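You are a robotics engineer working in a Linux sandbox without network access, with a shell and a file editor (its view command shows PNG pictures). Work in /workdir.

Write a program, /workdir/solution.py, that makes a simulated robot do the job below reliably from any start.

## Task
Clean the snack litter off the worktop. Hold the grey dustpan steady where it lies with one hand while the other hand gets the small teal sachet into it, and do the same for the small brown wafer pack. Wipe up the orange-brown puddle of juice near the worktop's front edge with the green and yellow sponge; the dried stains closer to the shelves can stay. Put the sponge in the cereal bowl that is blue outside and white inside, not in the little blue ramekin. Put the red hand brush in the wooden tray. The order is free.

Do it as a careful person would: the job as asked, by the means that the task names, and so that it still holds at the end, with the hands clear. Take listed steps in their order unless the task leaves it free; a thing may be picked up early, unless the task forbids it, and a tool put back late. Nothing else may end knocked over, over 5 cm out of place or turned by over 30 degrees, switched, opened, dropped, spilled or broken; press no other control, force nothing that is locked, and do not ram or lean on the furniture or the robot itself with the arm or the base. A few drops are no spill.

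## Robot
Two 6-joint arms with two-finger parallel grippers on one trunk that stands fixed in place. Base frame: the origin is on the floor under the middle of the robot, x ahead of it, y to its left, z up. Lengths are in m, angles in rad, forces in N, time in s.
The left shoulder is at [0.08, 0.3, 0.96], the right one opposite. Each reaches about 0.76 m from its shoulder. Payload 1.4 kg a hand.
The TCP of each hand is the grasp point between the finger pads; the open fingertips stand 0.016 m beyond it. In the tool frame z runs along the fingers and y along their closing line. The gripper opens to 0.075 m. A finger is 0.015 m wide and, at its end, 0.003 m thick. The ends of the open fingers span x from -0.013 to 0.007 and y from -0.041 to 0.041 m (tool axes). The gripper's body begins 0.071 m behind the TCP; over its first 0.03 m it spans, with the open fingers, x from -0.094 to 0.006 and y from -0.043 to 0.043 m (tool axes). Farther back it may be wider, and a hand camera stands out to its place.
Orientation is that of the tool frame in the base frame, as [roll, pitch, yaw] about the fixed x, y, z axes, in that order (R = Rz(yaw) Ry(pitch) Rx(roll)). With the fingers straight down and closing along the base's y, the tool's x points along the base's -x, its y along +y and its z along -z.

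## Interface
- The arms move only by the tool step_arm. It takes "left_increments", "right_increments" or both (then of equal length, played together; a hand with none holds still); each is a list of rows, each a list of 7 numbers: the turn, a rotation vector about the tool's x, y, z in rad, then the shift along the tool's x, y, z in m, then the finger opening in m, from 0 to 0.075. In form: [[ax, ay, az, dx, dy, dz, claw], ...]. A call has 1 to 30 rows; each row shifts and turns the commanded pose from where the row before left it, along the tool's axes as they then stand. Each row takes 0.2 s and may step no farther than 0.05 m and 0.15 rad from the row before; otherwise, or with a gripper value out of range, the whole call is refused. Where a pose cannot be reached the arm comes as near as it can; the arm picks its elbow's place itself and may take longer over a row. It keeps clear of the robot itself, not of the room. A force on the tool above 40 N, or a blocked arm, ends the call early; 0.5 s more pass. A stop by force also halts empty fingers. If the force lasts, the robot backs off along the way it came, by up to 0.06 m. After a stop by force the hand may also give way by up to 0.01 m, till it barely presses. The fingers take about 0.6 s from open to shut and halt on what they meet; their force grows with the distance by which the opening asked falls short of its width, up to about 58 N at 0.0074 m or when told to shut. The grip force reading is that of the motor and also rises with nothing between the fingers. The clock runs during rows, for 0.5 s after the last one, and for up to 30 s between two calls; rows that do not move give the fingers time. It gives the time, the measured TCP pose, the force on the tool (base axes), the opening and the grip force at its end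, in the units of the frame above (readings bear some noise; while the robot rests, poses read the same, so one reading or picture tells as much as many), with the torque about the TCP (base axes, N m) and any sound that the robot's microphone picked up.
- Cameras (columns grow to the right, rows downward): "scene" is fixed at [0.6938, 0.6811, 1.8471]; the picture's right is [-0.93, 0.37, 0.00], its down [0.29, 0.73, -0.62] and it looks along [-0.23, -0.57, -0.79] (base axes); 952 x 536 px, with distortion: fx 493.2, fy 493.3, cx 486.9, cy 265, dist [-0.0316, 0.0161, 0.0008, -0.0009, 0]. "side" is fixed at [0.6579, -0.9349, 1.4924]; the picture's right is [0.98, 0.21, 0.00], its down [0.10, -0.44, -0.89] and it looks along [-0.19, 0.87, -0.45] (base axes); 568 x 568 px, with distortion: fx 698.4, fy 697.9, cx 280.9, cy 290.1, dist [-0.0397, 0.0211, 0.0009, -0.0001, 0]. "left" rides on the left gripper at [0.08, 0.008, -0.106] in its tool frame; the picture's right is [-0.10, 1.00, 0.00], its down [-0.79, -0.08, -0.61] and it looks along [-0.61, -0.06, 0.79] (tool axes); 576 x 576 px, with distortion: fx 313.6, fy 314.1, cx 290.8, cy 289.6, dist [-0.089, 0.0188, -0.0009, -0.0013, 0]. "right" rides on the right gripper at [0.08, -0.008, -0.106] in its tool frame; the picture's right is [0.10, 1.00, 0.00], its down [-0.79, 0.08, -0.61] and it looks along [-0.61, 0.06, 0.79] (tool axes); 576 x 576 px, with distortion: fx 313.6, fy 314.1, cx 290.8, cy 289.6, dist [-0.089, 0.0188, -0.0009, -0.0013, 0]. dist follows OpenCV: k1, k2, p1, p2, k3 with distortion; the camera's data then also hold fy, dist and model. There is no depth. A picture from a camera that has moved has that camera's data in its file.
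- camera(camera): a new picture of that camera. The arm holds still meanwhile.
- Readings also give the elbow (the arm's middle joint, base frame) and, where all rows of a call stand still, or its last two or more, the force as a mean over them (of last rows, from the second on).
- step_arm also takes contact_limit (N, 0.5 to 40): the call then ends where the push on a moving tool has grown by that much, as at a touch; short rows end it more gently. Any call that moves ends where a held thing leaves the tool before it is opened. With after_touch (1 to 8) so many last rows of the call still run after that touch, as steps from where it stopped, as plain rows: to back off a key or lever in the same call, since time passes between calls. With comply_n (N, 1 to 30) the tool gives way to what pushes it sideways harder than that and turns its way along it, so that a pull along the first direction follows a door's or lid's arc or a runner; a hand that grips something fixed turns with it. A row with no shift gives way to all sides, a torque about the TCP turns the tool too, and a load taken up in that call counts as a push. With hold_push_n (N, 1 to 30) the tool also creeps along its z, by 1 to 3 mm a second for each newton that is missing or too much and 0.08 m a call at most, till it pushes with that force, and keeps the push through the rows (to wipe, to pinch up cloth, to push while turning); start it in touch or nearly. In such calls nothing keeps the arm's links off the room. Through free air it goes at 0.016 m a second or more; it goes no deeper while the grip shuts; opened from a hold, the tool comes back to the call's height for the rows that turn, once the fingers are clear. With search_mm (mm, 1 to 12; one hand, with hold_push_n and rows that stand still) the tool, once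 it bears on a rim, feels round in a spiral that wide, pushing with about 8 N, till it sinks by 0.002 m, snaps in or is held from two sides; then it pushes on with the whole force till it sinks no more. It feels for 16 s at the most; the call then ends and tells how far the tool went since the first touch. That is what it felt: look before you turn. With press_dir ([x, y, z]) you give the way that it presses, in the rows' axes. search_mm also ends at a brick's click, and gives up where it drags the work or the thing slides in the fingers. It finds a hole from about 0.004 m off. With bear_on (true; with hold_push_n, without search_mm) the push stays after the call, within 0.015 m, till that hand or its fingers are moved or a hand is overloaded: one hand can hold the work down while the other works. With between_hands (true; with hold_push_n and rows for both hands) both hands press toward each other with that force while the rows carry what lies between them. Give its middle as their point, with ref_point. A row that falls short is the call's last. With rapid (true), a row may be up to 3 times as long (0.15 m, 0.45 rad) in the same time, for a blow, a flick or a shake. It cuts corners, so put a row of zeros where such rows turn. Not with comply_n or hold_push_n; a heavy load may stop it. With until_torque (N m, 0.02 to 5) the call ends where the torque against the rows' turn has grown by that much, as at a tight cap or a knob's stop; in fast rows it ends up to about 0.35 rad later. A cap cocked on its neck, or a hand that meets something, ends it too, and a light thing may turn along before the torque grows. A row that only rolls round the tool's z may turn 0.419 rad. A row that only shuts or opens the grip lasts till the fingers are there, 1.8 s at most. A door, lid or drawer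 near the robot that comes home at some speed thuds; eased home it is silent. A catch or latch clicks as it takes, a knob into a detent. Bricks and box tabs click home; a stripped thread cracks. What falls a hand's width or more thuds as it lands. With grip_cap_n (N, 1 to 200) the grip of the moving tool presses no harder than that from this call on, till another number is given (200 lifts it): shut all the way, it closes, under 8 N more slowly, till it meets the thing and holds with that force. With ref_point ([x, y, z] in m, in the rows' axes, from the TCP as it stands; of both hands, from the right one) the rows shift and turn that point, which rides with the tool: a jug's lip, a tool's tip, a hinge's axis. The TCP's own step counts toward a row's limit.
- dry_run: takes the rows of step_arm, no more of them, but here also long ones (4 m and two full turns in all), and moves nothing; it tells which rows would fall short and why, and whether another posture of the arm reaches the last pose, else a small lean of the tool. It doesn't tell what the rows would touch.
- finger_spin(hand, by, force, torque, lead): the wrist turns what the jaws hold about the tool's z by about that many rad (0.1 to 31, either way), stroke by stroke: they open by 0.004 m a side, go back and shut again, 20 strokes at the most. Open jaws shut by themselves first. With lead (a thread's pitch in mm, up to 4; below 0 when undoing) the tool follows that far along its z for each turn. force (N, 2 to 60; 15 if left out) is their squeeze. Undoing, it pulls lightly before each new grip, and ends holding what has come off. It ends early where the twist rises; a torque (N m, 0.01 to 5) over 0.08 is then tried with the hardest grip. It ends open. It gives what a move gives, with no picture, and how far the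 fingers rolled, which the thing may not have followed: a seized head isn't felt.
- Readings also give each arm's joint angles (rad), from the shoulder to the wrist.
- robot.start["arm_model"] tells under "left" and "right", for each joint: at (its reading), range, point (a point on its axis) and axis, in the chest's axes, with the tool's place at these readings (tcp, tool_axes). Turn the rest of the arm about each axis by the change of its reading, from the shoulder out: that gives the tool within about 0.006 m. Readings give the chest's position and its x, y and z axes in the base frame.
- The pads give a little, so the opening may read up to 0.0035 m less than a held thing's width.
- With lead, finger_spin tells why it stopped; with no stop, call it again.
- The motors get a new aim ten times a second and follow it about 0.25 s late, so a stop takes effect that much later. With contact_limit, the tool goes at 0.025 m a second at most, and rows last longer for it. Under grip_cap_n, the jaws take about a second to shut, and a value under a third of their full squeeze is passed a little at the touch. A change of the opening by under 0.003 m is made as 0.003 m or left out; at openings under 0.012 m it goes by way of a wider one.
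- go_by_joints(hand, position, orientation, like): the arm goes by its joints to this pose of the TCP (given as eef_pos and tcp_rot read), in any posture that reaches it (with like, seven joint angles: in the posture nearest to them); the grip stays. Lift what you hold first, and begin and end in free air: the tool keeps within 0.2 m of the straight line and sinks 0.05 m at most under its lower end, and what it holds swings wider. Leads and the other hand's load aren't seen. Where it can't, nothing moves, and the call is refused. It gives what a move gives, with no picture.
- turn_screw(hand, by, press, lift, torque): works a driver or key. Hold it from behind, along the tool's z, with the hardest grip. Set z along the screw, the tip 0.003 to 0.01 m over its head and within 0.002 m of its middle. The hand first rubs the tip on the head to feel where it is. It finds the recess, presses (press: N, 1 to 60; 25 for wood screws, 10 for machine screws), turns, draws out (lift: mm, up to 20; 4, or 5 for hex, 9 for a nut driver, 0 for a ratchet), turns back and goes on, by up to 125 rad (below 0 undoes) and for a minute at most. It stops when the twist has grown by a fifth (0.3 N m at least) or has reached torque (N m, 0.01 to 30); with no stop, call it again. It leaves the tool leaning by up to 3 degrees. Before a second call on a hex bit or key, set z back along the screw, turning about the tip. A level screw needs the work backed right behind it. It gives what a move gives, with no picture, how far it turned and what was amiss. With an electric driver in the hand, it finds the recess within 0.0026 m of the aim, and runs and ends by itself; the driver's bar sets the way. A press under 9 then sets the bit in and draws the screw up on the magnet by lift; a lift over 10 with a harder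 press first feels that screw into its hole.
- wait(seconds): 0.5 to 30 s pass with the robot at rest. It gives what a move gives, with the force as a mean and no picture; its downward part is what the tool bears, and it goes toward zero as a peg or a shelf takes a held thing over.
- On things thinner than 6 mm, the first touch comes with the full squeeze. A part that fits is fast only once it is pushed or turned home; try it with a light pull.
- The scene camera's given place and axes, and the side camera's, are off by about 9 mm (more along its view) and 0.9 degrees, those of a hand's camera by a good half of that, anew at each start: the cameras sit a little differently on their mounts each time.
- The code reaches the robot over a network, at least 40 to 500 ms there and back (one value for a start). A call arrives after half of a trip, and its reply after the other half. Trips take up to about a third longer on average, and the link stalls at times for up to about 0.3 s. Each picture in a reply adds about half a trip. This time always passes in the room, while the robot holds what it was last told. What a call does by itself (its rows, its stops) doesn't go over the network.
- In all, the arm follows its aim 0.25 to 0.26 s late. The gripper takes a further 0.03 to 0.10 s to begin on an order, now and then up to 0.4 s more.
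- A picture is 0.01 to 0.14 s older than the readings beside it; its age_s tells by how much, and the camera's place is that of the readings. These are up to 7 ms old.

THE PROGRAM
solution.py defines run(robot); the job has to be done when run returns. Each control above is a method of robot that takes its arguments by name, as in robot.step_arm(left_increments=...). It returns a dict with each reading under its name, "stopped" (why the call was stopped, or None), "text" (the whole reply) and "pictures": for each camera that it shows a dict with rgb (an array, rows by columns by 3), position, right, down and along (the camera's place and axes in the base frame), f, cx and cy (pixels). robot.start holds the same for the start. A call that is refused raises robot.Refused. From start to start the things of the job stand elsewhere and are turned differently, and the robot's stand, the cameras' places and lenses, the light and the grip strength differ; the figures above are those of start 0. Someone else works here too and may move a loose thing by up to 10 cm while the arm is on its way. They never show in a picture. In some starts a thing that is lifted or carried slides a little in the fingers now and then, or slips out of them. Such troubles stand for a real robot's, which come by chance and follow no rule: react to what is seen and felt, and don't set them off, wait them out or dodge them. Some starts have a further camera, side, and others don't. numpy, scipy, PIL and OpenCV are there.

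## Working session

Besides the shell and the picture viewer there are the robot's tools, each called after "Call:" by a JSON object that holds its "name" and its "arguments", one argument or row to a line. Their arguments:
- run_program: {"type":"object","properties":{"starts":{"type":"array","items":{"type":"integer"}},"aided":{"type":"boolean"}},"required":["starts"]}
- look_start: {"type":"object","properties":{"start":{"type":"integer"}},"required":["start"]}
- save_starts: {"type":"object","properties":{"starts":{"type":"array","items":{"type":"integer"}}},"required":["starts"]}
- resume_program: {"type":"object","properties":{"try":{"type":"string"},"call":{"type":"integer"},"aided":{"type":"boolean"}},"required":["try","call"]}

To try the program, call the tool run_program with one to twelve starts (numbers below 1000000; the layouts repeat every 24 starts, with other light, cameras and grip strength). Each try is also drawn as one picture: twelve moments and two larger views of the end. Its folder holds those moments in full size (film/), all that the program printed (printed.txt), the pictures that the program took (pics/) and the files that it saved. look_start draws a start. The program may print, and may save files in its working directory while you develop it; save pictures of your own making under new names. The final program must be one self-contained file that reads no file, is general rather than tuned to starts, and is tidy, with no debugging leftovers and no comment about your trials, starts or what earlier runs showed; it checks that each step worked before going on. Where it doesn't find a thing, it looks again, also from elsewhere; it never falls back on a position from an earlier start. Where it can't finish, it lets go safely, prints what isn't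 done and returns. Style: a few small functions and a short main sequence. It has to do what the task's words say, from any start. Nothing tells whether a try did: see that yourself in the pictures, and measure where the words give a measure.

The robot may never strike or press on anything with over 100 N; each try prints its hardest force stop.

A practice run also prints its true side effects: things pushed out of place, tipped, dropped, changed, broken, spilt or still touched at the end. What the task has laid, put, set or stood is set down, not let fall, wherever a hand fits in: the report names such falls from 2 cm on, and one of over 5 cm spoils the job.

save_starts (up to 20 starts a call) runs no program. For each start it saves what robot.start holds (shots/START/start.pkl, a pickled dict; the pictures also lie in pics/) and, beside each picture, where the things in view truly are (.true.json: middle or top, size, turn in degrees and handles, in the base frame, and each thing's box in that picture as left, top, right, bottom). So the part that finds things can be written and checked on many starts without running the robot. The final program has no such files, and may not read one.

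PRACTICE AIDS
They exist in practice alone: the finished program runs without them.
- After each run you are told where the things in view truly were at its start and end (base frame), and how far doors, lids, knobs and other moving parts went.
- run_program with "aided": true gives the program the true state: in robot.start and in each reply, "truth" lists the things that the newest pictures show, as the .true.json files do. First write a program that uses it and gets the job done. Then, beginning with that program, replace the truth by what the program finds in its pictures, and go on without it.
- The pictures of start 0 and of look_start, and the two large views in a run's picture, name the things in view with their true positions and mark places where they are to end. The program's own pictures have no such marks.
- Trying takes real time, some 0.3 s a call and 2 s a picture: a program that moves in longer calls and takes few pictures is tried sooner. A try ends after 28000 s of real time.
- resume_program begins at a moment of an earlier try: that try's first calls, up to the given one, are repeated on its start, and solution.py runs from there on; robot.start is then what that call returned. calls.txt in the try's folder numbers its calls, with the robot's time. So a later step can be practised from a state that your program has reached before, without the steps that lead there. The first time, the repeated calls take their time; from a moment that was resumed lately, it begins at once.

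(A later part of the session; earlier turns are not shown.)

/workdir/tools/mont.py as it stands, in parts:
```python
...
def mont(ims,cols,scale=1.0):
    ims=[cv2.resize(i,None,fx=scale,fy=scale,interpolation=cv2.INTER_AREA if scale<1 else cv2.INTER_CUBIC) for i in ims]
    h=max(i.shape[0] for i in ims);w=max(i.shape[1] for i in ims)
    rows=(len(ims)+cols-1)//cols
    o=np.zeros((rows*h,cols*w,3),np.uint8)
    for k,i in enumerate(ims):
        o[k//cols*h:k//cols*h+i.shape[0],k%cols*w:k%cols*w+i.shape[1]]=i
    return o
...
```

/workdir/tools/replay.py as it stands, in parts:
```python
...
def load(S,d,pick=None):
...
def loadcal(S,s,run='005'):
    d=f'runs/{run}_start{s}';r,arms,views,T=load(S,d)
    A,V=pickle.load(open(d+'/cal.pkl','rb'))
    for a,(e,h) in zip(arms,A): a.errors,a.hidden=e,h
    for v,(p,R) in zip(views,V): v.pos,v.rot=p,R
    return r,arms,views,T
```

View /workdir/view/a.png

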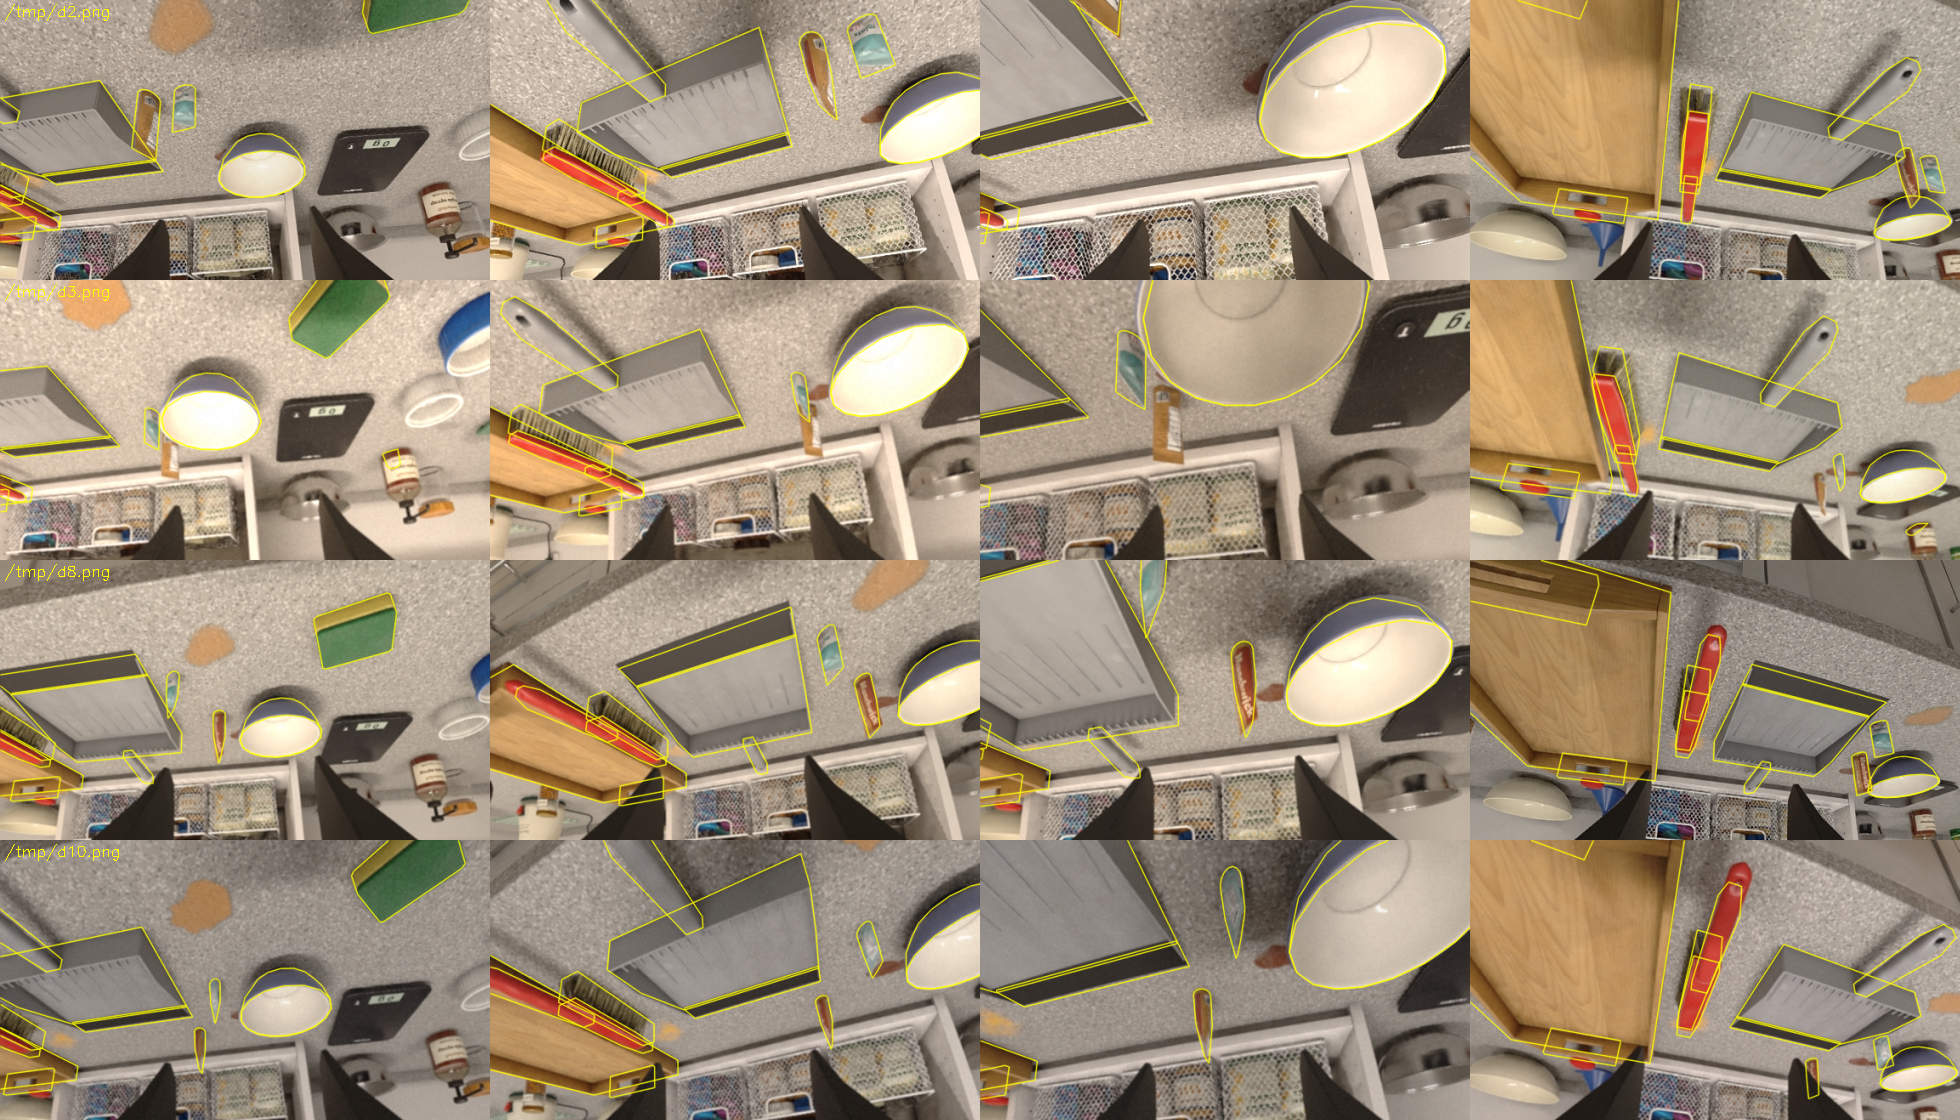

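```bash
cd /workdir && ls && cat part1.py
```

```text
part1.py
part2.py
pics
runs
shots
solution.py
start0
tools
view
"""Clears snack litter, a spill, a sponge and a hand brush from a worktop with two arms."""
import itertools

import cv2
import numpy as np
from scipy.optimize import least_squares
from scipy.spatial.transform import Rotation as Rot

TOP = 0.88
OPEN = 0.075
JOINTS = [0, 1, 3, 4, 5, 6]
FINGERTIPS = np.array([[0.006, -0.039, 0.015], [0.006, 0.039, 0.015]])
SURVEY = {
    "left": [(0.33, 0.44, 1.15, 15, 36, 0), (0.33, 0.30, 1.15, 0, 36, 0), (0.37, 0.10, 1.13, -15, 38, 0),
             (0.54, 0.22, 1.07, -5, 38, 0), (0.45, 0.28, 1.05, 0, 22, 45), (0.43, 0.36, 1.05, 0, 20, -45)],
    "right": [(0.33, -0.38, 1.15, 0, 36, 0), (0.33, -0.18, 1.15, 10, 36, 0), (0.38, 0.0, 1.10, 20, 38, 0),
              (0.42, -0.06, 1.06, 20, 30, -45), (0.44, 0.0, 1.06, 30, 36, 45), (0.54, -0.10, 1.07, 25, 44, 0)],
}


def turn(vec):
    return Rot.from_rotvec(vec).as_matrix()


def facing(heading, pitch, roll=0.0):
    return Rot.from_euler("ZYZ", np.stack(np.broadcast_arrays(heading, np.pi - pitch, roll), -1)).as_matrix()


class Arm:
    def __init__(self, robot, side):
        self.robot, self.side, self.reply = robot, side, robot.start
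        model, picture = robot.start["arm_model"][side], robot.start["pictures"][side]
        chest = np.array(robot.start["chest position"])
        self.home, limits, self.axes, points = (np.array(model[k])[JOINTS] for k in ("at", "range", "axis", "point"))
        self.low, self.high = limits[:, 0] + [0, 0, 0.12, 0.02, 0.05, 0.05], limits[:, 1] - 0.02
        self.points, self.tcp = points + chest, model["tcp"] + chest
        self.tool = Rot.from_matrix(np.transpose(model["tool_axes"])).as_matrix()
        lens_axes = np.transpose([picture[k] for k in ("right", "down", "along")])
        self.mount = self.tool.T @ (picture["position"] - self.tcp), Rot.from_matrix(self.tool.T @ lens_axes).as_matrix()
        self.errors = np.zeros(12)
        self.aim, self.claw = self.joints, OPEN

    @property
    def joints(self):
        return np.array(self.reply[self.side + "_joint angles"])[JOINTS]

    def chain(self, q):
        q = np.atleast_2d(q)
        rot, shift, points, axes = np.tile(np.eye(3), (len(q), 1, 1)), np.zeros((len(q), 3)), [], []
        for point, axis, angle in zip(self.points, self.axes, (q - self.home).T):
            points.append(rot @ point + shift)
            axes.append(rot @ axis)
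            rot = rot @ turn(np.outer(angle, axis))
            shift = points[-1] - rot @ point
        pos, axes = rot @ self.tcp + shift, np.stack(axes, 1)
        return pos, rot @ self.tool, np.concatenate([np.cross(axes, pos[:, None] - np.stack(points, 1)), 0.2 * axes], 2)

    def pose(self, q=None):
        pos, rot, _ = self.chain((self.joints if q is None else q) + self.errors[:6])
        return pos[0], rot[0]

    def camera(self, q):
        pos, rot, _ = self.chain(q + self.errors[:6])
        return pos + rot @ (self.mount[0] + self.errors[6:9]), rot @ turn(self.errors[9:]) @ self.mount[1]


class View:
    def __init__(self, arm):
        picture = arm.robot.camera(camera=arm.side)["pictures"][arm.side]
        self.arm, self.joints, self.rgb = arm, arm.joints, picture["rgb"]
        self.focal = np.array([picture["f"], picture.get("fy", picture["f"])])
        self.centre, self.dist = np.array([picture["cx"], picture["cy"]]), picture.get("dist", np.zeros(5))
        self.cache = {}
        self.place()

    def place(self, play=0.0):
        (self.pos,), (self.rot,) = self.arm.camera(self.joints + play)

    def project(self, points):
        local = (points - self.pos) @ self.rot
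        flat = local[..., :2] / np.maximum(local[..., 2:], 0.3 * np.linalg.norm(local, axis=-1, keepdims=True))
        square, (k1, k2, p1, p2, _) = (flat ** 2).sum(-1, keepdims=True), self.dist
        bent = flat * (1 + k1 * square + k2 * square ** 2 + 2 * (flat @ [p2, p1])[..., None]) + square * [p2, p1]
        return bent * self.focal + self.centre

    def rays(self, pixels):
        bent = (np.reshape(pixels, (-1, 1, 2)) - self.centre) / self.focal
        flat = cv2.undistortPoints(bent, np.eye(3), np.asarray(self.dist, float))[:, 0]
        return np.c_[flat, np.ones(len(flat))] @ self.rot.T

    def ground(self, pixels, height=TOP):
        rays = self.rays(pixels)
        return self.pos + rays * (height - self.pos[2]) / np.minimum(rays[:, 2:], -0.01)

    def sample(self, image, points):
        return cv2.remap(image, self.project(points).astype(np.float32), None, cv2.INTER_LINEAR)


def grid(x, y, step, height=TOP):
    xs, ys = np.meshgrid(np.arange(*x, step), np.arange(*y, step), indexing="ij")
    return np.dstack([xs, ys, np.full_like(xs, height)])


def find_hand(views):
    """The hand is what stays dark in every picture; returns its mask and the pixels of both fingertips."""
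    light = cv2.GaussianBlur(np.max([v.rgb.mean(2) for v in views], 0), (0, 0), 0.7)
    dark = cv2.morphologyEx(np.uint8(light < 0.6 * np.median(light[:200])), cv2.MORPH_OPEN, np.ones((2, 2)))
    labels = cv2.connectedComponents(dark)[1]
    mask = labels == np.bincount(labels[dark > 0]).argmax()
    rows, cols = np.nonzero(mask)
    halves = [cols < views[0].centre[0], cols >= views[0].centre[0]]
    tips = [half & (rows <= rows[half].min() + 1) for half in halves]
    return mask, np.array([[cols[tip].mean(), rows[tip].min() - 0.5] for tip in tips])


def speckles(view):
    """Features of the worktop's pattern, found on a top view: their places, camera rays and descriptors."""
    plan = grid((0.3, 0.85), view.pos[1] + np.array([-0.45, 0.45]), 0.001)
    grey = cv2.cvtColor(cv2.blur(view.rgb, (5, 5)), cv2.COLOR_RGB2HSV)[..., 1] < 90
    usable = view.sample(np.uint8(grey & ~view.arm.hidden), plan)
    keys, codes = cv2.SIFT_create(3000, contrastThreshold=0.01).detectAndCompute(
        view.sample(cv2.cvtColor(view.rgb, cv2.COLOR_RGB2GRAY), plan), cv2.erode(usable, np.ones((9, 9))))
    places = plan[0, 0] + 0.001 * np.array([[k.pt[1], k.pt[0], 0] for k in keys]).reshape(-1, 3)
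    return places[:, :2], (places - view.pos) @ view.rot, codes


def pair_up(first, second):
    """Camera rays of the speckles that two views share."""
    if min(len(first[0]), len(second[0])) < 12:
        return []
    found = cv2.BFMatcher().knnMatch(first[2], second[2], k=2)
    i, j = np.array([(a.queryIdx, a.trainIdx) for a, b in found if a.distance < 0.8 * b.distance], int).reshape(-1, 2).T
    near = np.linalg.norm(first[0][i] - second[0][j], axis=1) < 0.12
    i, j = i[near], j[near]
    if len(i) < 12:
        return []
    flat = cv2.findHomography(first[0][i], second[0][j], cv2.RANSAC, 0.0015)[1].ravel() > 0
    return list(zip(first[1][i[flat]], second[1][j[flat]]))[::flat.sum() // 80 + 1] if flat.sum() >= 12 else []


def calibrate(arms, views):
    """Fits joint offsets and camera mounts so that all views agree on the worktop and on the fingertips."""
    own = [[v for v in views if v.arm is arm] for arm in arms]
    tips = []
    for arm, seen in zip(arms, own):
        mask, pixels = find_hand(seen)
        arm.hidden = cv2.dilate(np.uint8(mask), np.ones((7, 7))) > 0
        tips.append(seen[0].rays(pixels) @ seen[0].rot)
    marks = [speckles(v) for v in views]
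    pairs = [(i, j, a, b) for i, j in itertools.combinations(range(len(views)), 2) for a, b in pair_up(marks[i], marks[j])]
    if len(pairs) < 200:
        raise Failure("the worktop's pattern is not seen well enough to calibrate the hands")
    i, j, first, second = map(np.array, zip(*pairs))
    spread = np.tile([0.005, 0.008, 0.015, 0.04, 0.04, 0.04, 0.005, 0.005, 0.008, 0.008, 0.008, 0.008], (2, 1))

    def misfit(x):
        play, cameras, on_tips = 0.002 * x[24:].reshape(-1, 6), [], []
        for arm, errors, seen, tip in zip(arms, spread * x[:24].reshape(2, 12), own, tips):
            arm.errors = errors
            cameras.append(arm.camera(np.array([v.joints + play[views.index(v)] for v in seen])))
            local = (FINGERTIPS - arm.mount[0] - errors[6:9]) @ turn(errors[9:]) @ arm.mount[1]
            on_tips.append(local / local[:, 2:] - tip)
        pos, rot = map(np.concatenate, zip(*cameras))
        rays = np.einsum("nij,nj->ni", rot[i], first)
        spots = pos[i] + rays * (TOP - pos[i, 2:]) / rays[:, 2:]
        local = np.einsum("nji,nj->ni", rot[j], spots - pos[j])
        apart = (local[:, :2] / local[:, 2:] - second[:, :2] / second[:, 2:]) / 0.002
        misfit.apart=apart; misfit.tips=on_tips
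        return np.r_[np.arcsinh(apart).ravel(), np.ravel(on_tips) / 0.002, x]

    x = least_squares(misfit, np.zeros(24 + 6 * len(views)), max_nfev=30, ftol=1e-4).x
    misfit(x)
    for view, play in zip(views, 0.002 * x[24:].reshape(-1, 6)):
        view.place(play)
    return misfit,x
```

```bash
cd /workdir && cat part2.py && cat solution.py && cat /tmp/t7.py && cat tools/replay.py
```

```text
from part1 import *
from scipy.optimize import minimize

# hue range (degrees) and chroma range in the plane of log(R/G), log(B/G), with the worktop as white
COLOURS = {"red": (-20, 12, 0.6, 9), "brown": (-85, -15, 0.3, 9), "juice": (-70, -40, 0.12, 0.6), "wood": (-85, -50, 0.25, 9),
           "sponge": (-160, -75, 0.35, 9), "teal": (150, 205, 0.07, 9), "blue": (75, 125, 0.15, 9),
           "steel": (90, 175, 0.02, 0.1)}


def slab(*sections):
    """Top and bottom outline of a body given by sections (x, half width, bottom, top) in mm."""
    x, half, low, high = np.transpose(sections) / 1000
    return [np.c_[np.r_[x, x[::-1]], np.r_[half, -half[::-1]], np.r_[z, z[::-1]]] for z in (high, low)]


def ovals(*levels):
    """Outlines of a round body given by levels (half length, half width, height) in mm."""
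    angle = np.linspace(0, 2 * np.pi, 16, endpoint=False)
    return [np.c_[a * np.cos(angle), b * np.sin(angle), np.full(16, z)] / 1000 for a, b, z in levels]


class Shape:
    """A thing's form: convex parts, each with its colour, and the ways it can lie."""

    def __init__(self, name, parts, rests=((0, 0),), period=180):
        points = np.vstack([ring for _, rings in parts for ring in rings])
        middle = (points.min(0) + points.max(0)) / 2
        self.name, self.size, self.points = name, np.ptp(points, axis=0), points - middle
        self.parts = [(colour, [ring - middle for ring in rings]) for colour, rings in parts]
        self.poses = [Rot.from_euler("xyz", [*rest, yaw], degrees=True).as_matrix()
                      for rest in rests for yaw in range(0, 360 if any(rest) else period, 30)]


TRAY = Shape("wooden tray", [("wood", slab((-230, 155, 0, 41), (230, 155, 0, 41)))] +
             [("wood", slab((x - 5, 78, 0, 62), (x + 5, 78, 0, 62))) for x in (-225, 225)])
PAN = Shape("dustpan", [("dark", slab((130, 121, 0, 3), (170, 121, 0, 1))),
                        ("steel", slab((-49, 121, 0, 46), (13, 121, 0, 41), (130, 121, 0, 4))),
                        ("steel", slab((-171, 7, 50, 62), (-150, 13, 46, 64), (-49, 10, 30, 46)))], period=360)
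BRUSH = Shape("hand brush", [(None, slab((-35, 17, 0, 40), (142, 14, 0, 40))),
                             ("red", slab((-33, 17, 44, 60), (90, 17, 44, 60), (140, 12, 44, 58))),
                             ("red", slab((-142, 6, 62, 74), (-125, 11, 58, 78), (5, 11, 50, 64)))],
              rests=((0, 0), (90, 0), (-90, 0)), period=360)
BOWL = Shape("cereal bowl", [("blue", ovals((75, 75, 68), (68, 68, 42), (53, 53, 18), (32, 32, 3))),
                             (None, ovals((75, 75, 68)) + ovals((1, 1, 0))[:0])], period=1)
SPONGE = Shape("sponge", [("sponge", slab((-46, 28, 0, 31), (-42, 31, 0, 31), (42, 31, 0, 31), (46, 28, 0, 31)))], rests=((0, 0), (90, 0)))
SACHET = Shape("teal sachet", [("teal", ovals((16, 1, 66), (15, 8, 35), (15, 9, 0)))], rests=((0, 0), (90, 0)))
WAFER = Shape("wafer pack", [("brown", ovals((18, 1, 94), (17, 11, 45), (17, 12, 0)))], rests=((0, 0), (90, 0)))


def tones(rgb):
    """Per pixel: log(R/G), log(B/G) and log(G)."""
    red, green, blue = cv2.split(np.log(cv2.GaussianBlur(np.float32(rgb), (0, 0), 0.8) + 8))
    return np.dstack([red - green, blue - green, green])


def evidence(view, colour):
    """Per pixel, from -1 to 1: how much it speaks for this colour; 0 where something else may hide it."""
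    if colour not in view.cache:
        a, b, light = cv2.split(np.float32(tones(view.rgb) - view.arm.white))
        if colour == "steel":
            a, b = cv2.blur(a, (3, 3)), cv2.blur(b, (3, 3))
        chroma = np.hypot(a, b)
        if colour == "dark":
            vote = np.where(chroma < 0.2, np.clip((-0.5 - light) / 0.2, -1, 1), -1)
        else:
            first, last, least, most = COLOURS[colour]
            fits = ((np.degrees(np.arctan2(b, a)) - first) % 360 < last - first) & (chroma < most)
            vote = np.where(fits, np.clip(2 * (chroma / least - 1), -1, 1), -1)
        vote[(vote == -1) & (chroma > 0.25)] = -0.2
        view.cache[colour] = np.float32(vote * ~view.arm.hidden)
    return view.cache[colour]


class Thing:
    """A shape at a place."""

    def __init__(self, shape, xy, rot, floor=TOP):
        self.shape, self.rot, self.floor = shape, rot, floor
        self.pos = np.r_[xy, floor - (shape.points @ rot[2]).min()]

    def world(self, points):
        return points @ self.rot.T + self.pos

    def outline(self, view):
        """The picture's window around the thing, and in it each pixel's part (counted from 1)."""
        parts = [view.project(self.world(np.vstack(rings))) for _, rings in self.shape.parts]
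        span = np.vstack(parts)
        low, high = (np.clip(edge, 0, view.rgb.shape[1::-1]).astype(int) for edge in (span.min(0), span.max(0) + 2))
        labels = np.zeros((high - low)[::-1], np.uint8)
        for label, part in enumerate(parts if labels.size else [], 1):
            cv2.fillConvexPoly(labels, cv2.convexHull(np.int32(16 * (part - low))), label, shift=4)
        return np.s_[low[1]:high[1], low[0]:high[0]], labels

    def match(self, view):
        """The area (m2) that speaks for the thing less that against it, and the area in view."""
        window, labels = self.outline(view)
        votes = np.concatenate([evidence(view, colour)[window][labels == label]
                                for label, (colour, _) in enumerate(self.shape.parts, 1) if colour])
        return np.array([votes.sum(), np.count_nonzero(votes)]) * ((self.pos - view.pos) @ view.rot[:, 2] / view.focal[0]) ** 2


def refine(thing, views):
    """Shifts and turns a thing on its support until its outline fits the views best."""
    lever = thing.shape.size.max() / 2
    moved = lambda x: Thing(thing.shape, thing.pos[:2] + x[:2], turn([0, 0, x[2] / lever]) @ thing.rot, thing.floor)
    best = minimize(lambda x: -sum(moved(x).match(v)[0] for v in views), np.zeros(3), method="Nelder-Mead",
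                    options={"initial_simplex": np.r_[np.zeros((1, 3)), 0.25 * lever * np.eye(3)], "xatol": 3e-4, "fatol": 1})
    thing = moved(best.x)
    thing.score, area = sum(thing.match(v) for v in views)
    thing.quality = thing.score / max(area, 1e-6)
    return thing


def search(shape, views, floor=TOP):
    """The best fit of a shape on the worktop."""
    plan = grid((0.3, 0.85), (-0.75, 0.75), 0.005)
    colour, rings = shape.parts[len(shape.parts) // 2 if len(shape.parts) > 2 else 0]
    votes = sum(v.sample(np.maximum(evidence(v, colour), 0), plan + [0, 0, share * shape.size[2]])
                for v in views for share in (0.2, 0.5, 0.8))
    votes = cv2.GaussianBlur(votes, (0, 0), shape.size[:2].mean() / 0.02)
    peaks = np.flatnonzero((votes == cv2.dilate(votes, np.ones((9, 9)))) & (votes > 0.3 * votes.max()))
    spots = plan.reshape(-1, 3)[peaks[np.argsort(-votes.ravel()[peaks])[:4]], :2]
    middle = np.vstack(rings).mean(0)
    seeds = [Thing(shape, spot - (rot @ middle)[:2], rot, floor) for spot in spots for rot in shape.poses]
    seeds.sort(key=lambda seed: -sum(seed.match(v)[0] for v in views))
    return max((refine(seed, views) for seed in seeds[:4]), key=lambda thing: thing.score, default=None)
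import pickle
import numpy as np
from scipy.spatial.transform import Rotation as Rot

JOINTS = [0, 1, 3, 4, 5, 6]
OPEN = 0.075
SURVEY = {
    "left": [(0.33, 0.44, 1.15, 15, 36, 0), (0.33, 0.30, 1.15, 0, 36, 0), (0.37, 0.10, 1.13, -15, 38, 0),
             (0.54, 0.22, 1.07, -5, 38, 0), (0.45, 0.28, 1.05, 0, 22, 45), (0.43, 0.36, 1.05, 0, 20, -45)],
    "right": [(0.33, -0.38, 1.15, 0, 36, 0), (0.33, -0.18, 1.15, 10, 36, 0), (0.38, 0.0, 1.10, 20, 38, 0),
              (0.42, -0.06, 1.06, 20, 30, -45), (0.44, 0.0, 1.06, 30, 36, 45), (0.54, -0.10, 1.07, 25, 44, 0)],
}


def turn(vec):
    return Rot.from_rotvec(vec).as_matrix()


def facing(heading, pitch, roll=0.0):
    return Rot.from_euler("ZYZ", np.stack(np.broadcast_arrays(heading, np.pi - pitch, roll), -1)).as_matrix()


class Arm:
    def __init__(self, robot, side):
        self.robot, self.side, self.reply = robot, side, robot.start
        model = robot.start["arm_model"][side]
        chest = np.array(robot.start["chest position"])
        self.home, limits, self.axes, points = (np.array(model[k])[JOINTS] for k in ("at", "range", "axis", "point"))
        self.low, self.high = limits[:, 0] + [0, 0, 0.12, 0.02, 0.05, 0.05], limits[:, 1] - 0.02
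        self.points, self.tcp = points + chest, model["tcp"] + chest
        self.tool = Rot.from_matrix(np.transpose(model["tool_axes"])).as_matrix()
        self.offset = np.zeros(6)
        self.aim, self.claw = self.joints, OPEN

    @property
    def joints(self):
        return np.array(self.reply[self.side + "_joint angles"])[JOINTS]

    def chain(self, q):
        q = np.atleast_2d(q)
        rot, shift, points, axes = np.tile(np.eye(3), (len(q), 1, 1)), np.zeros((len(q), 3)), [], []
        for point, axis, angle in zip(self.points, self.axes, (q - self.home).T):
            points.append(rot @ point + shift)
            axes.append(rot @ axis)
            rot = rot @ turn(np.outer(angle, axis))
            shift = points[-1] - rot @ point
        pos, axes = rot @ self.tcp + shift, np.stack(axes, 1)
        return pos, rot @ self.tool, np.concatenate([np.cross(axes, pos[:, None] - np.stack(points, 1)), 0.2 * axes], 2)

    def pose(self, q=None):
        pos, rot, _ = self.chain((self.joints if q is None else q) + self.offset)
        return pos[0], rot[0]

    def solve(self, pos, rot):
        pos, rot = np.reshape(pos, (-1, 3)), np.reshape(rot, (-1, 3, 3))
        q = np.tile([0, 0.5, 1.1, 1.0, 1.57, 0], (len(pos), 1))
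        for _ in range(25):
            at, held, slope = self.chain(q + self.offset)
            miss = np.c_[pos - at, 0.2 * Rot.from_matrix(rot @ held.transpose(0, 2, 1)).as_rotvec()]
            pull = slope @ miss[..., None]
            slope[((q <= self.low) & (pull[..., 0] < 0)) | ((q >= self.high) & (pull[..., 0] > 0))] = 0
            step = np.linalg.solve(slope @ slope.transpose(0, 2, 1) + 1e-4 * np.eye(6), slope @ miss[..., None])
            q = np.clip(q + np.clip(step[..., 0], -0.4, 0.4), self.low, self.high)
        return q, np.linalg.norm(miss, axis=1)

    def play(self, path, **options):
        pos, rot, _ = self.chain(np.vstack([self.aim, path]))
        turns = Rot.from_matrix(rot[:-1].transpose(0, 2, 1) @ rot[1:]).as_rotvec()
        shifts = np.einsum("nji,nj->ni", rot[:-1], np.diff(pos, axis=0))
        rows = np.c_[turns, shifts, np.full(len(turns), self.claw)].tolist()
        for first in range(0, len(rows), 30):
            self.reply = self.robot.step_arm(**{self.side + "_increments": rows[first:first + 30]}, **options)
            if self.reply["stopped"]:
                self.aim = self.joints
                return False
        self.aim = path[-1]
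        return True

    def move(self, pos, rot, step=0.04, **options):
        here, held = self.pose(self.aim)
        swing = Rot.from_matrix(held.T @ rot).as_rotvec()
        count = int(1.6 * max(np.linalg.norm(pos - here) / step, np.linalg.norm(swing) / 0.13)) + 1
        share = (1 - np.cos(np.linspace(0, np.pi, count + 1)[1:, None])) / 2
        path, miss = self.solve(here + share * (pos - here), held @ turn(share * swing))
        if miss.max() > 0.002: print("miss", self.side, np.round(pos, 2), miss.max().round(3), miss[-1].round(3))
        return self.play(path, **options)


def run(robot):
    log, worst = [("start", robot.start, robot.start)], 0
    for side in ("left", "right"):
        arm = Arm(robot, side)
        pos, rot = arm.pose()
        if pos[2] < 1.02: arm.move(np.r_[pos[:2], 1.02], rot)
        for x, y, z, *angles in SURVEY[side]:
            arm.move(np.array([x, y, z]), facing(*np.radians(angles)))
            worst = max(worst, np.linalg.norm(arm.pose()[0] - [x, y, z]))
            log.append((side, robot.camera(camera=side), arm.reply))
        arm.move(np.array([0.3, 0.38 if side == "left" else -0.38, 1.1]), facing(0, 0.45))
    print("worst", round(worst, 4))
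    pickle.dump(log, open("log.pkl", "wb"))
import sys,time;sys.path[:0]=['/workdir','/workdir/tools']
import part2 as S,numpy as np,cv2
from replay import *;from mont import mont
np.set_printoptions(suppress=True,precision=1,linewidth=170)
def white(a,views):
    c=np.vstack([v.sample(S.tones(v.rgb),S.grid((.4,.8),(-.15,.6),.01)).reshape(-1,3)[v.sample(np.uint8(~a.hidden),S.grid((.4,.8),(-.15,.6),.01)).ravel()>0] for v in views if v.arm is a])
    c=c[(c[:,0]-c[:,1]<.35)];hist=np.median(c,0)
    a.white=hist
NAMES={'teal sachet':'mint sachet'}
def draw(v,things):
    im=v.rgb[...,::-1].copy()
    for t in things:
        for _,rings in t.shape.parts:
            cv2.polylines(im,[cv2.convexHull(np.int32(16*v.project(t.world(np.vstack(rings)))))],True,(0,255,255),1,cv2.LINE_AA,4)
    return im[:330]
if __name__=='__main__':
  for s in map(int,sys.argv[1:]):
    r,arms,views,T=loadcal(S,s)
    for a in arms: white(a,views)
    out=[];things=[]
    for sh in(S.TRAY,S.PAN,S.BRUSH,S.BOWL,S.SPONGE,S.SACHET,S.WAFER):
        t=time.time();th=S.search(sh,views);tt=T[NAMES.get(sh.name,sh.name)];things.append(th)
        if sh is S.TRAY:
            for v in views:
                w,l=th.outline(v);e=S.evidence(v,'brown');m=np.zeros(e.shape,'u1');m[w]=l;e[cv2.dilate(m,np.ones((9,9)))>0]=0
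        yaw=np.degrees(np.arctan2(th.rot[1,0],th.rot[0,0]))-tt.get('yaw',0);yaw=(yaw+90)%180-90
        out.append(f"{sh.name[-6:]} {(th.pos-tt['centre'])[:2]*1000} y{yaw if 'yaw' in tt and sh is not S.BOWL else 0:.0f} q{th.quality:.2f}{' LY' if th.rot[2,2]<.5 else ''} {time.time()-t:.0f}s")
    print(s,*out,sep='|')
    cv2.imwrite(f'/tmp/d{s}.png',mont([draw(views[k],things) for k in(1,2,3,7)],4,.85))
import pickle,numpy as np
class Fake:
    def __init__(s,d): s.log=pickle.load(open(d+'/log.pkl','rb'));s.start=s.log[0][1]
    def camera(s,camera): return s.cur
def load(S,d,pick=None):
    r=Fake(d);arms=[S.Arm(r,h) for h in('left','right')];views=[]
    for k,(h,c,rep) in enumerate(r.log[1:]):
        if pick and k not in pick: continue
        a=arms[h=='right'];a.reply=rep;r.cur=c;views.append(S.View(a))
    T={}
    for x in r.log[::-1]:
        for t in x[1].get('truth',[]):
            if t['centre'][1]>-0.6: T[t['name']]=t
    return r,arms,views,T
def loadcal(S,s,run='005'):
    d=f'runs/{run}_start{s}';r,arms,views,T=load(S,d)
    A,V=pickle.load(open(d+'/cal.pkl','rb'))
    for a,(e,h) in zip(arms,A): a.errors,a.hidden=e,h
    for v,(p,R) in zip(views,V): v.pos,v.rot=p,R
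    return r,arms,views,T
```

View /workdir/start0/pics/000_scene.png

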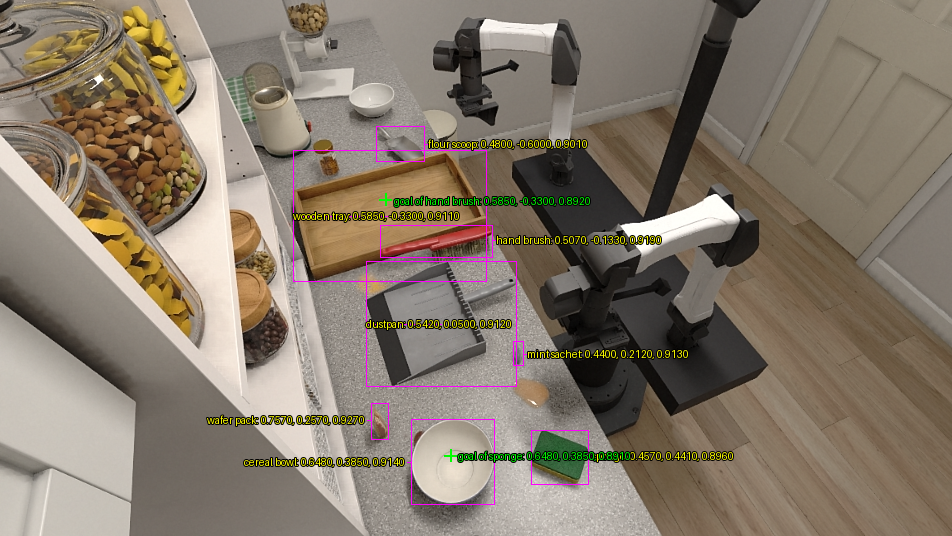

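```bash
cd /workdir && ls shots/0 shots/0/pics && python3 - <<'E'
import json,glob,numpy as np
for s in range(24):
    T={}
    for f in glob.glob(f'shots/{s}/pics/*.true.json'):
        d=json.load(open(f))
        for t in (d if isinstance(d,list) else d.get('things',d)):
            if t['centre'][1]>-0.6: T[t['name']]=t
    if s==0: print(list(T)); print(T['dustpan'])
    print(s,*[f"{n[:5]} {T[n]['centre'][0]:.2f},{T[n]['centre'][1]:.2f},{T[n].get('yaw',0):.0f}" for n in ('wooden tray','hand brush','dustpan','mint sachet','wafer pack','cereal bowl','sponge') if n in T],[ (n,np.round(T[n]['centre'][:2],2).tolist()) for n in T if 'spill' in n or 'puddle' in n],sep='|')
E
```

```text
shots/0:
pics
start.pkl

shots/0/pics:
000_left.json
000_left.png
000_left.true.json
000_right.json
000_right.png
000_right.true.json
000_scene.json
000_scene.png
000_scene.true.json
000_side.json
000_side.png
000_side.true.json
['dustpan', 'mint sachet', 'wafer pack', 'sponge', 'cereal bowl', 'hand brush', 'wooden tray']
{'name': 'dustpan', 'centre': [0.542, 0.05, 0.912], 'size': [0.343, 0.245, 0.064], 'yaw': 0.0, 'tilt': 0, 'foot_top_z': [0.88, 0.944], 'handles': [[0.423, 0.05, 0.929]], 'box': [23, 308, 251, 435]}
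0|woode 0.58,-0.33,0|hand  0.51,-0.13,176|dustp 0.54,0.05,0|mint  0.44,0.21,-101|wafer 0.76,0.26,-99|cerea 0.65,0.39,-84|spong 0.46,0.44,0|[]
1|woode 0.58,-0.33,0|hand  0.48,-0.12,0|dustp 0.54,0.05,0|mint  0.54,0.30,-40|wafer 0.76,0.22,119|cerea 0.69,0.39,-171|spong 0.40,0.45,0|[]
2|woode 0.54,-0.38,0|hand  0.60,-0.18,-175|dustp 0.49,0.00,0|mint  0.48,0.23,-77|wafer 0.49,0.17,21|cerea 0.61,0.32,-84|spong 0.37,0.48,0|[]
3|woode 0.54,-0.48,0|hand  0.60,-0.28,-173|dustp 0.50,-0.09,-3|mint  0.59,0.13,-158|wafer 0.67,0.14,52|cerea 0.55,0.24,-90|spong 0.43,0.41,0|[]
4|woode 0.58,-0.38,0|hand  0.48,-0.17,0|dustp 0.65,-0.01,3|mint  0.56,0.22,117|wafer 0.66,0.20,-137|cerea 0.69,0.35,8|spong 0.54,0.37,0|[]
5|woode 0.58,-0.38,0|hand  0.48,-0.17,0|dustp 0.54,0.00,0|mint  0.57,0.17,-168|wafer 0.52,0.23,-174|cerea 0.68,0.33,-141|spong 0.48,0.51,0|[]
6|woode 0.58,-0.33,0|hand  0.48,-0.12,0|dustp 0.54,0.05,0|mint  0.50,0.24,-66|wafer 0.59,0.23,138|cerea 0.71,0.34,-178|spong 0.42,0.43,0|[]
7|woode 0.58,-0.38,0|hand  0.48,-0.17,0|dustp 0.54,0.00,0|mint  0.39,0.15,-11|wafer 0.71,0.17,158|cerea 0.69,0.32,85|spong 0.50,0.42,0|[]
8|woode 0.64,-0.38,0|hand  0.53,-0.17,0|dustp 0.65,0.01,179|mint  0.54,0.17,-42|wafer 0.66,0.23,-36|cerea 0.65,0.34,-90|spong 0.48,0.44,0|[]
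9|woode 0.58,-0.38,0|hand  0.58,-0.18,178|dustp 0.54,0.00,0|mint  0.53,0.21,-9|wafer 0.58,0.19,131|cerea 0.67,0.33,46|spong 0.42,0.43,0|[]
10|woode 0.58,-0.38,0|hand  0.48,-0.17,0|dustp 0.50,0.04,-1|mint  0.59,0.23,154|wafer 0.73,0.16,-9|cerea 0.60,0.34,-90|spong 0.42,0.48,0|[]
11|woode 0.58,-0.33,0|hand  0.48,-0.12,0|dustp 0.54,0.05,0|mint  0.52,0.20,134|wafer 0.75,0.24,-157|cerea 0.62,0.38,114|spong 0.46,0.56,0|[]
12|woode 0.58,-0.33,0|hand  0.62,-0.13,-178|dustp 0.54,0.05,0|mint  0.57,0.27,63|wafer 0.52,0.34,177|cerea 0.66,0.42,-89|spong 0.45,0.44,0|[]
13|woode 0.58,-0.43,0|hand  0.48,-0.23,0|dustp 0.53,-0.03,3|mint  0.59,0.15,168|wafer 0.72,0.22,-5|cerea 0.60,0.30,-97|spong 0.45,0.38,0|[]
14|woode 0.58,-0.43,0|hand  0.48,-0.23,0|dustp 0.54,-0.05,0|mint  0.53,0.18,30|wafer 0.64,0.15,-140|cerea 0.67,0.27,-170|spong 0.42,0.40,0|[]
15|woode 0.58,-0.28,0|hand  0.59,-0.07,-176|dustp 0.54,0.10,0|mint  0.53,0.31,149|wafer 0.62,0.26,-19|cerea 0.61,0.44,173|spong 0.41,0.55,0|[]
16|woode 0.58,-0.33,0|hand  0.55,-0.13,-178|dustp 0.54,0.05,0|mint  0.60,0.23,-132|wafer 0.68,0.22,-146|cerea 0.64,0.37,108|spong 0.44,0.41,0|[]
17|woode 0.54,-0.38,0|hand  0.43,-0.17,0|dustp 0.49,0.00,0|mint  0.52,0.17,143|wafer 0.68,0.18,-154|cerea 0.63,0.35,84|spong 0.42,0.48,0|[]
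18|woode 0.58,-0.33,0|hand  0.50,-0.12,-1|dustp 0.54,0.05,0|mint  0.54,0.20,-89|wafer 0.69,0.20,-18|cerea 0.68,0.36,111|spong 0.52,0.42,0|[]
19|woode 0.58,-0.43,0|hand  0.65,-0.21,178|dustp 0.55,-0.03,2|mint  0.53,0.16,153|wafer 0.53,0.23,-12|cerea 0.64,0.30,-178|spong 0.42,0.43,0|[]
20|woode 0.58,-0.33,0|hand  0.47,-0.12,-5|dustp 0.49,0.06,-2|mint  0.53,0.27,10|wafer 0.72,0.20,-5|cerea 0.69,0.36,95|spong 0.54,0.47,0|[]
21|woode 0.58,-0.28,0|hand  0.47,-0.05,0|dustp 0.54,0.10,0|mint  0.52,0.32,127|wafer 0.73,0.29,-172|cerea 0.71,0.43,-151|spong 0.43,0.61,0|[]
22|woode 0.54,-0.38,0|hand  0.60,-0.17,179|dustp 0.53,0.00,-2|mint  0.51,0.21,14|wafer 0.62,0.16,-179|cerea 0.66,0.33,76|spong 0.38,0.46,0|[]
23|woode 0.58,-0.33,0|hand  0.48,-0.12,0|dustp 0.54,0.05,0|mint  0.47,0.21,53|wafer 0.73,0.27,-148|cerea 0.68,0.39,-12|spong 0.41,0.45,0|[]
```

```bash
cd /workdir && OMP_NUM_THREADS=1 python3 /tmp/t7.py 0 4 && python3 - <<'E'
import sys;sys.path[:0]=['/workdir','/workdir/tools','/tmp']
import part2 as S,cv2,numpy as np
from replay import *;from mont import mont
r,arms,views,T=loadcal(S,0)
cv2.imwrite('view/a.png',mont([v.rgb[:400,:,::-1].copy() for v in views],4,.85))
E
```

```text
0|n tray [26.  -7.3] y-1 q0.76 2s|ustpan [ 7.4 -3.3] y-1 q0.47 1s| brush [ 9.3 -6.2] y-1 q0.59 1s|l bowl [14.1 -0.7] y0 q0.46 0s|sponge [ 6.8 -1.6] y0 q0.65 0s|sachet [ 3.5 -2.4] y-8 q0.19 1s|r pack [ 8.9 -5.3] y-30 q0.35 0s
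4|n tray [ 35.1 -14.5] y-1 q0.79 2s|ustpan [ 59.6 -16.2] y-3 q0.16 1s| brush [ 26.8 -11.2] y-2 q0.60 1s|l bowl [29.8 -8.7] y0 q0.25 0s|sponge [21.3 -9.9] y0 q0.38 0s|sachet [ 23.  -11.7] y78 q-0.04 1s|r pack [ 19.7 -13.7] y-9 q0.24 0s
```

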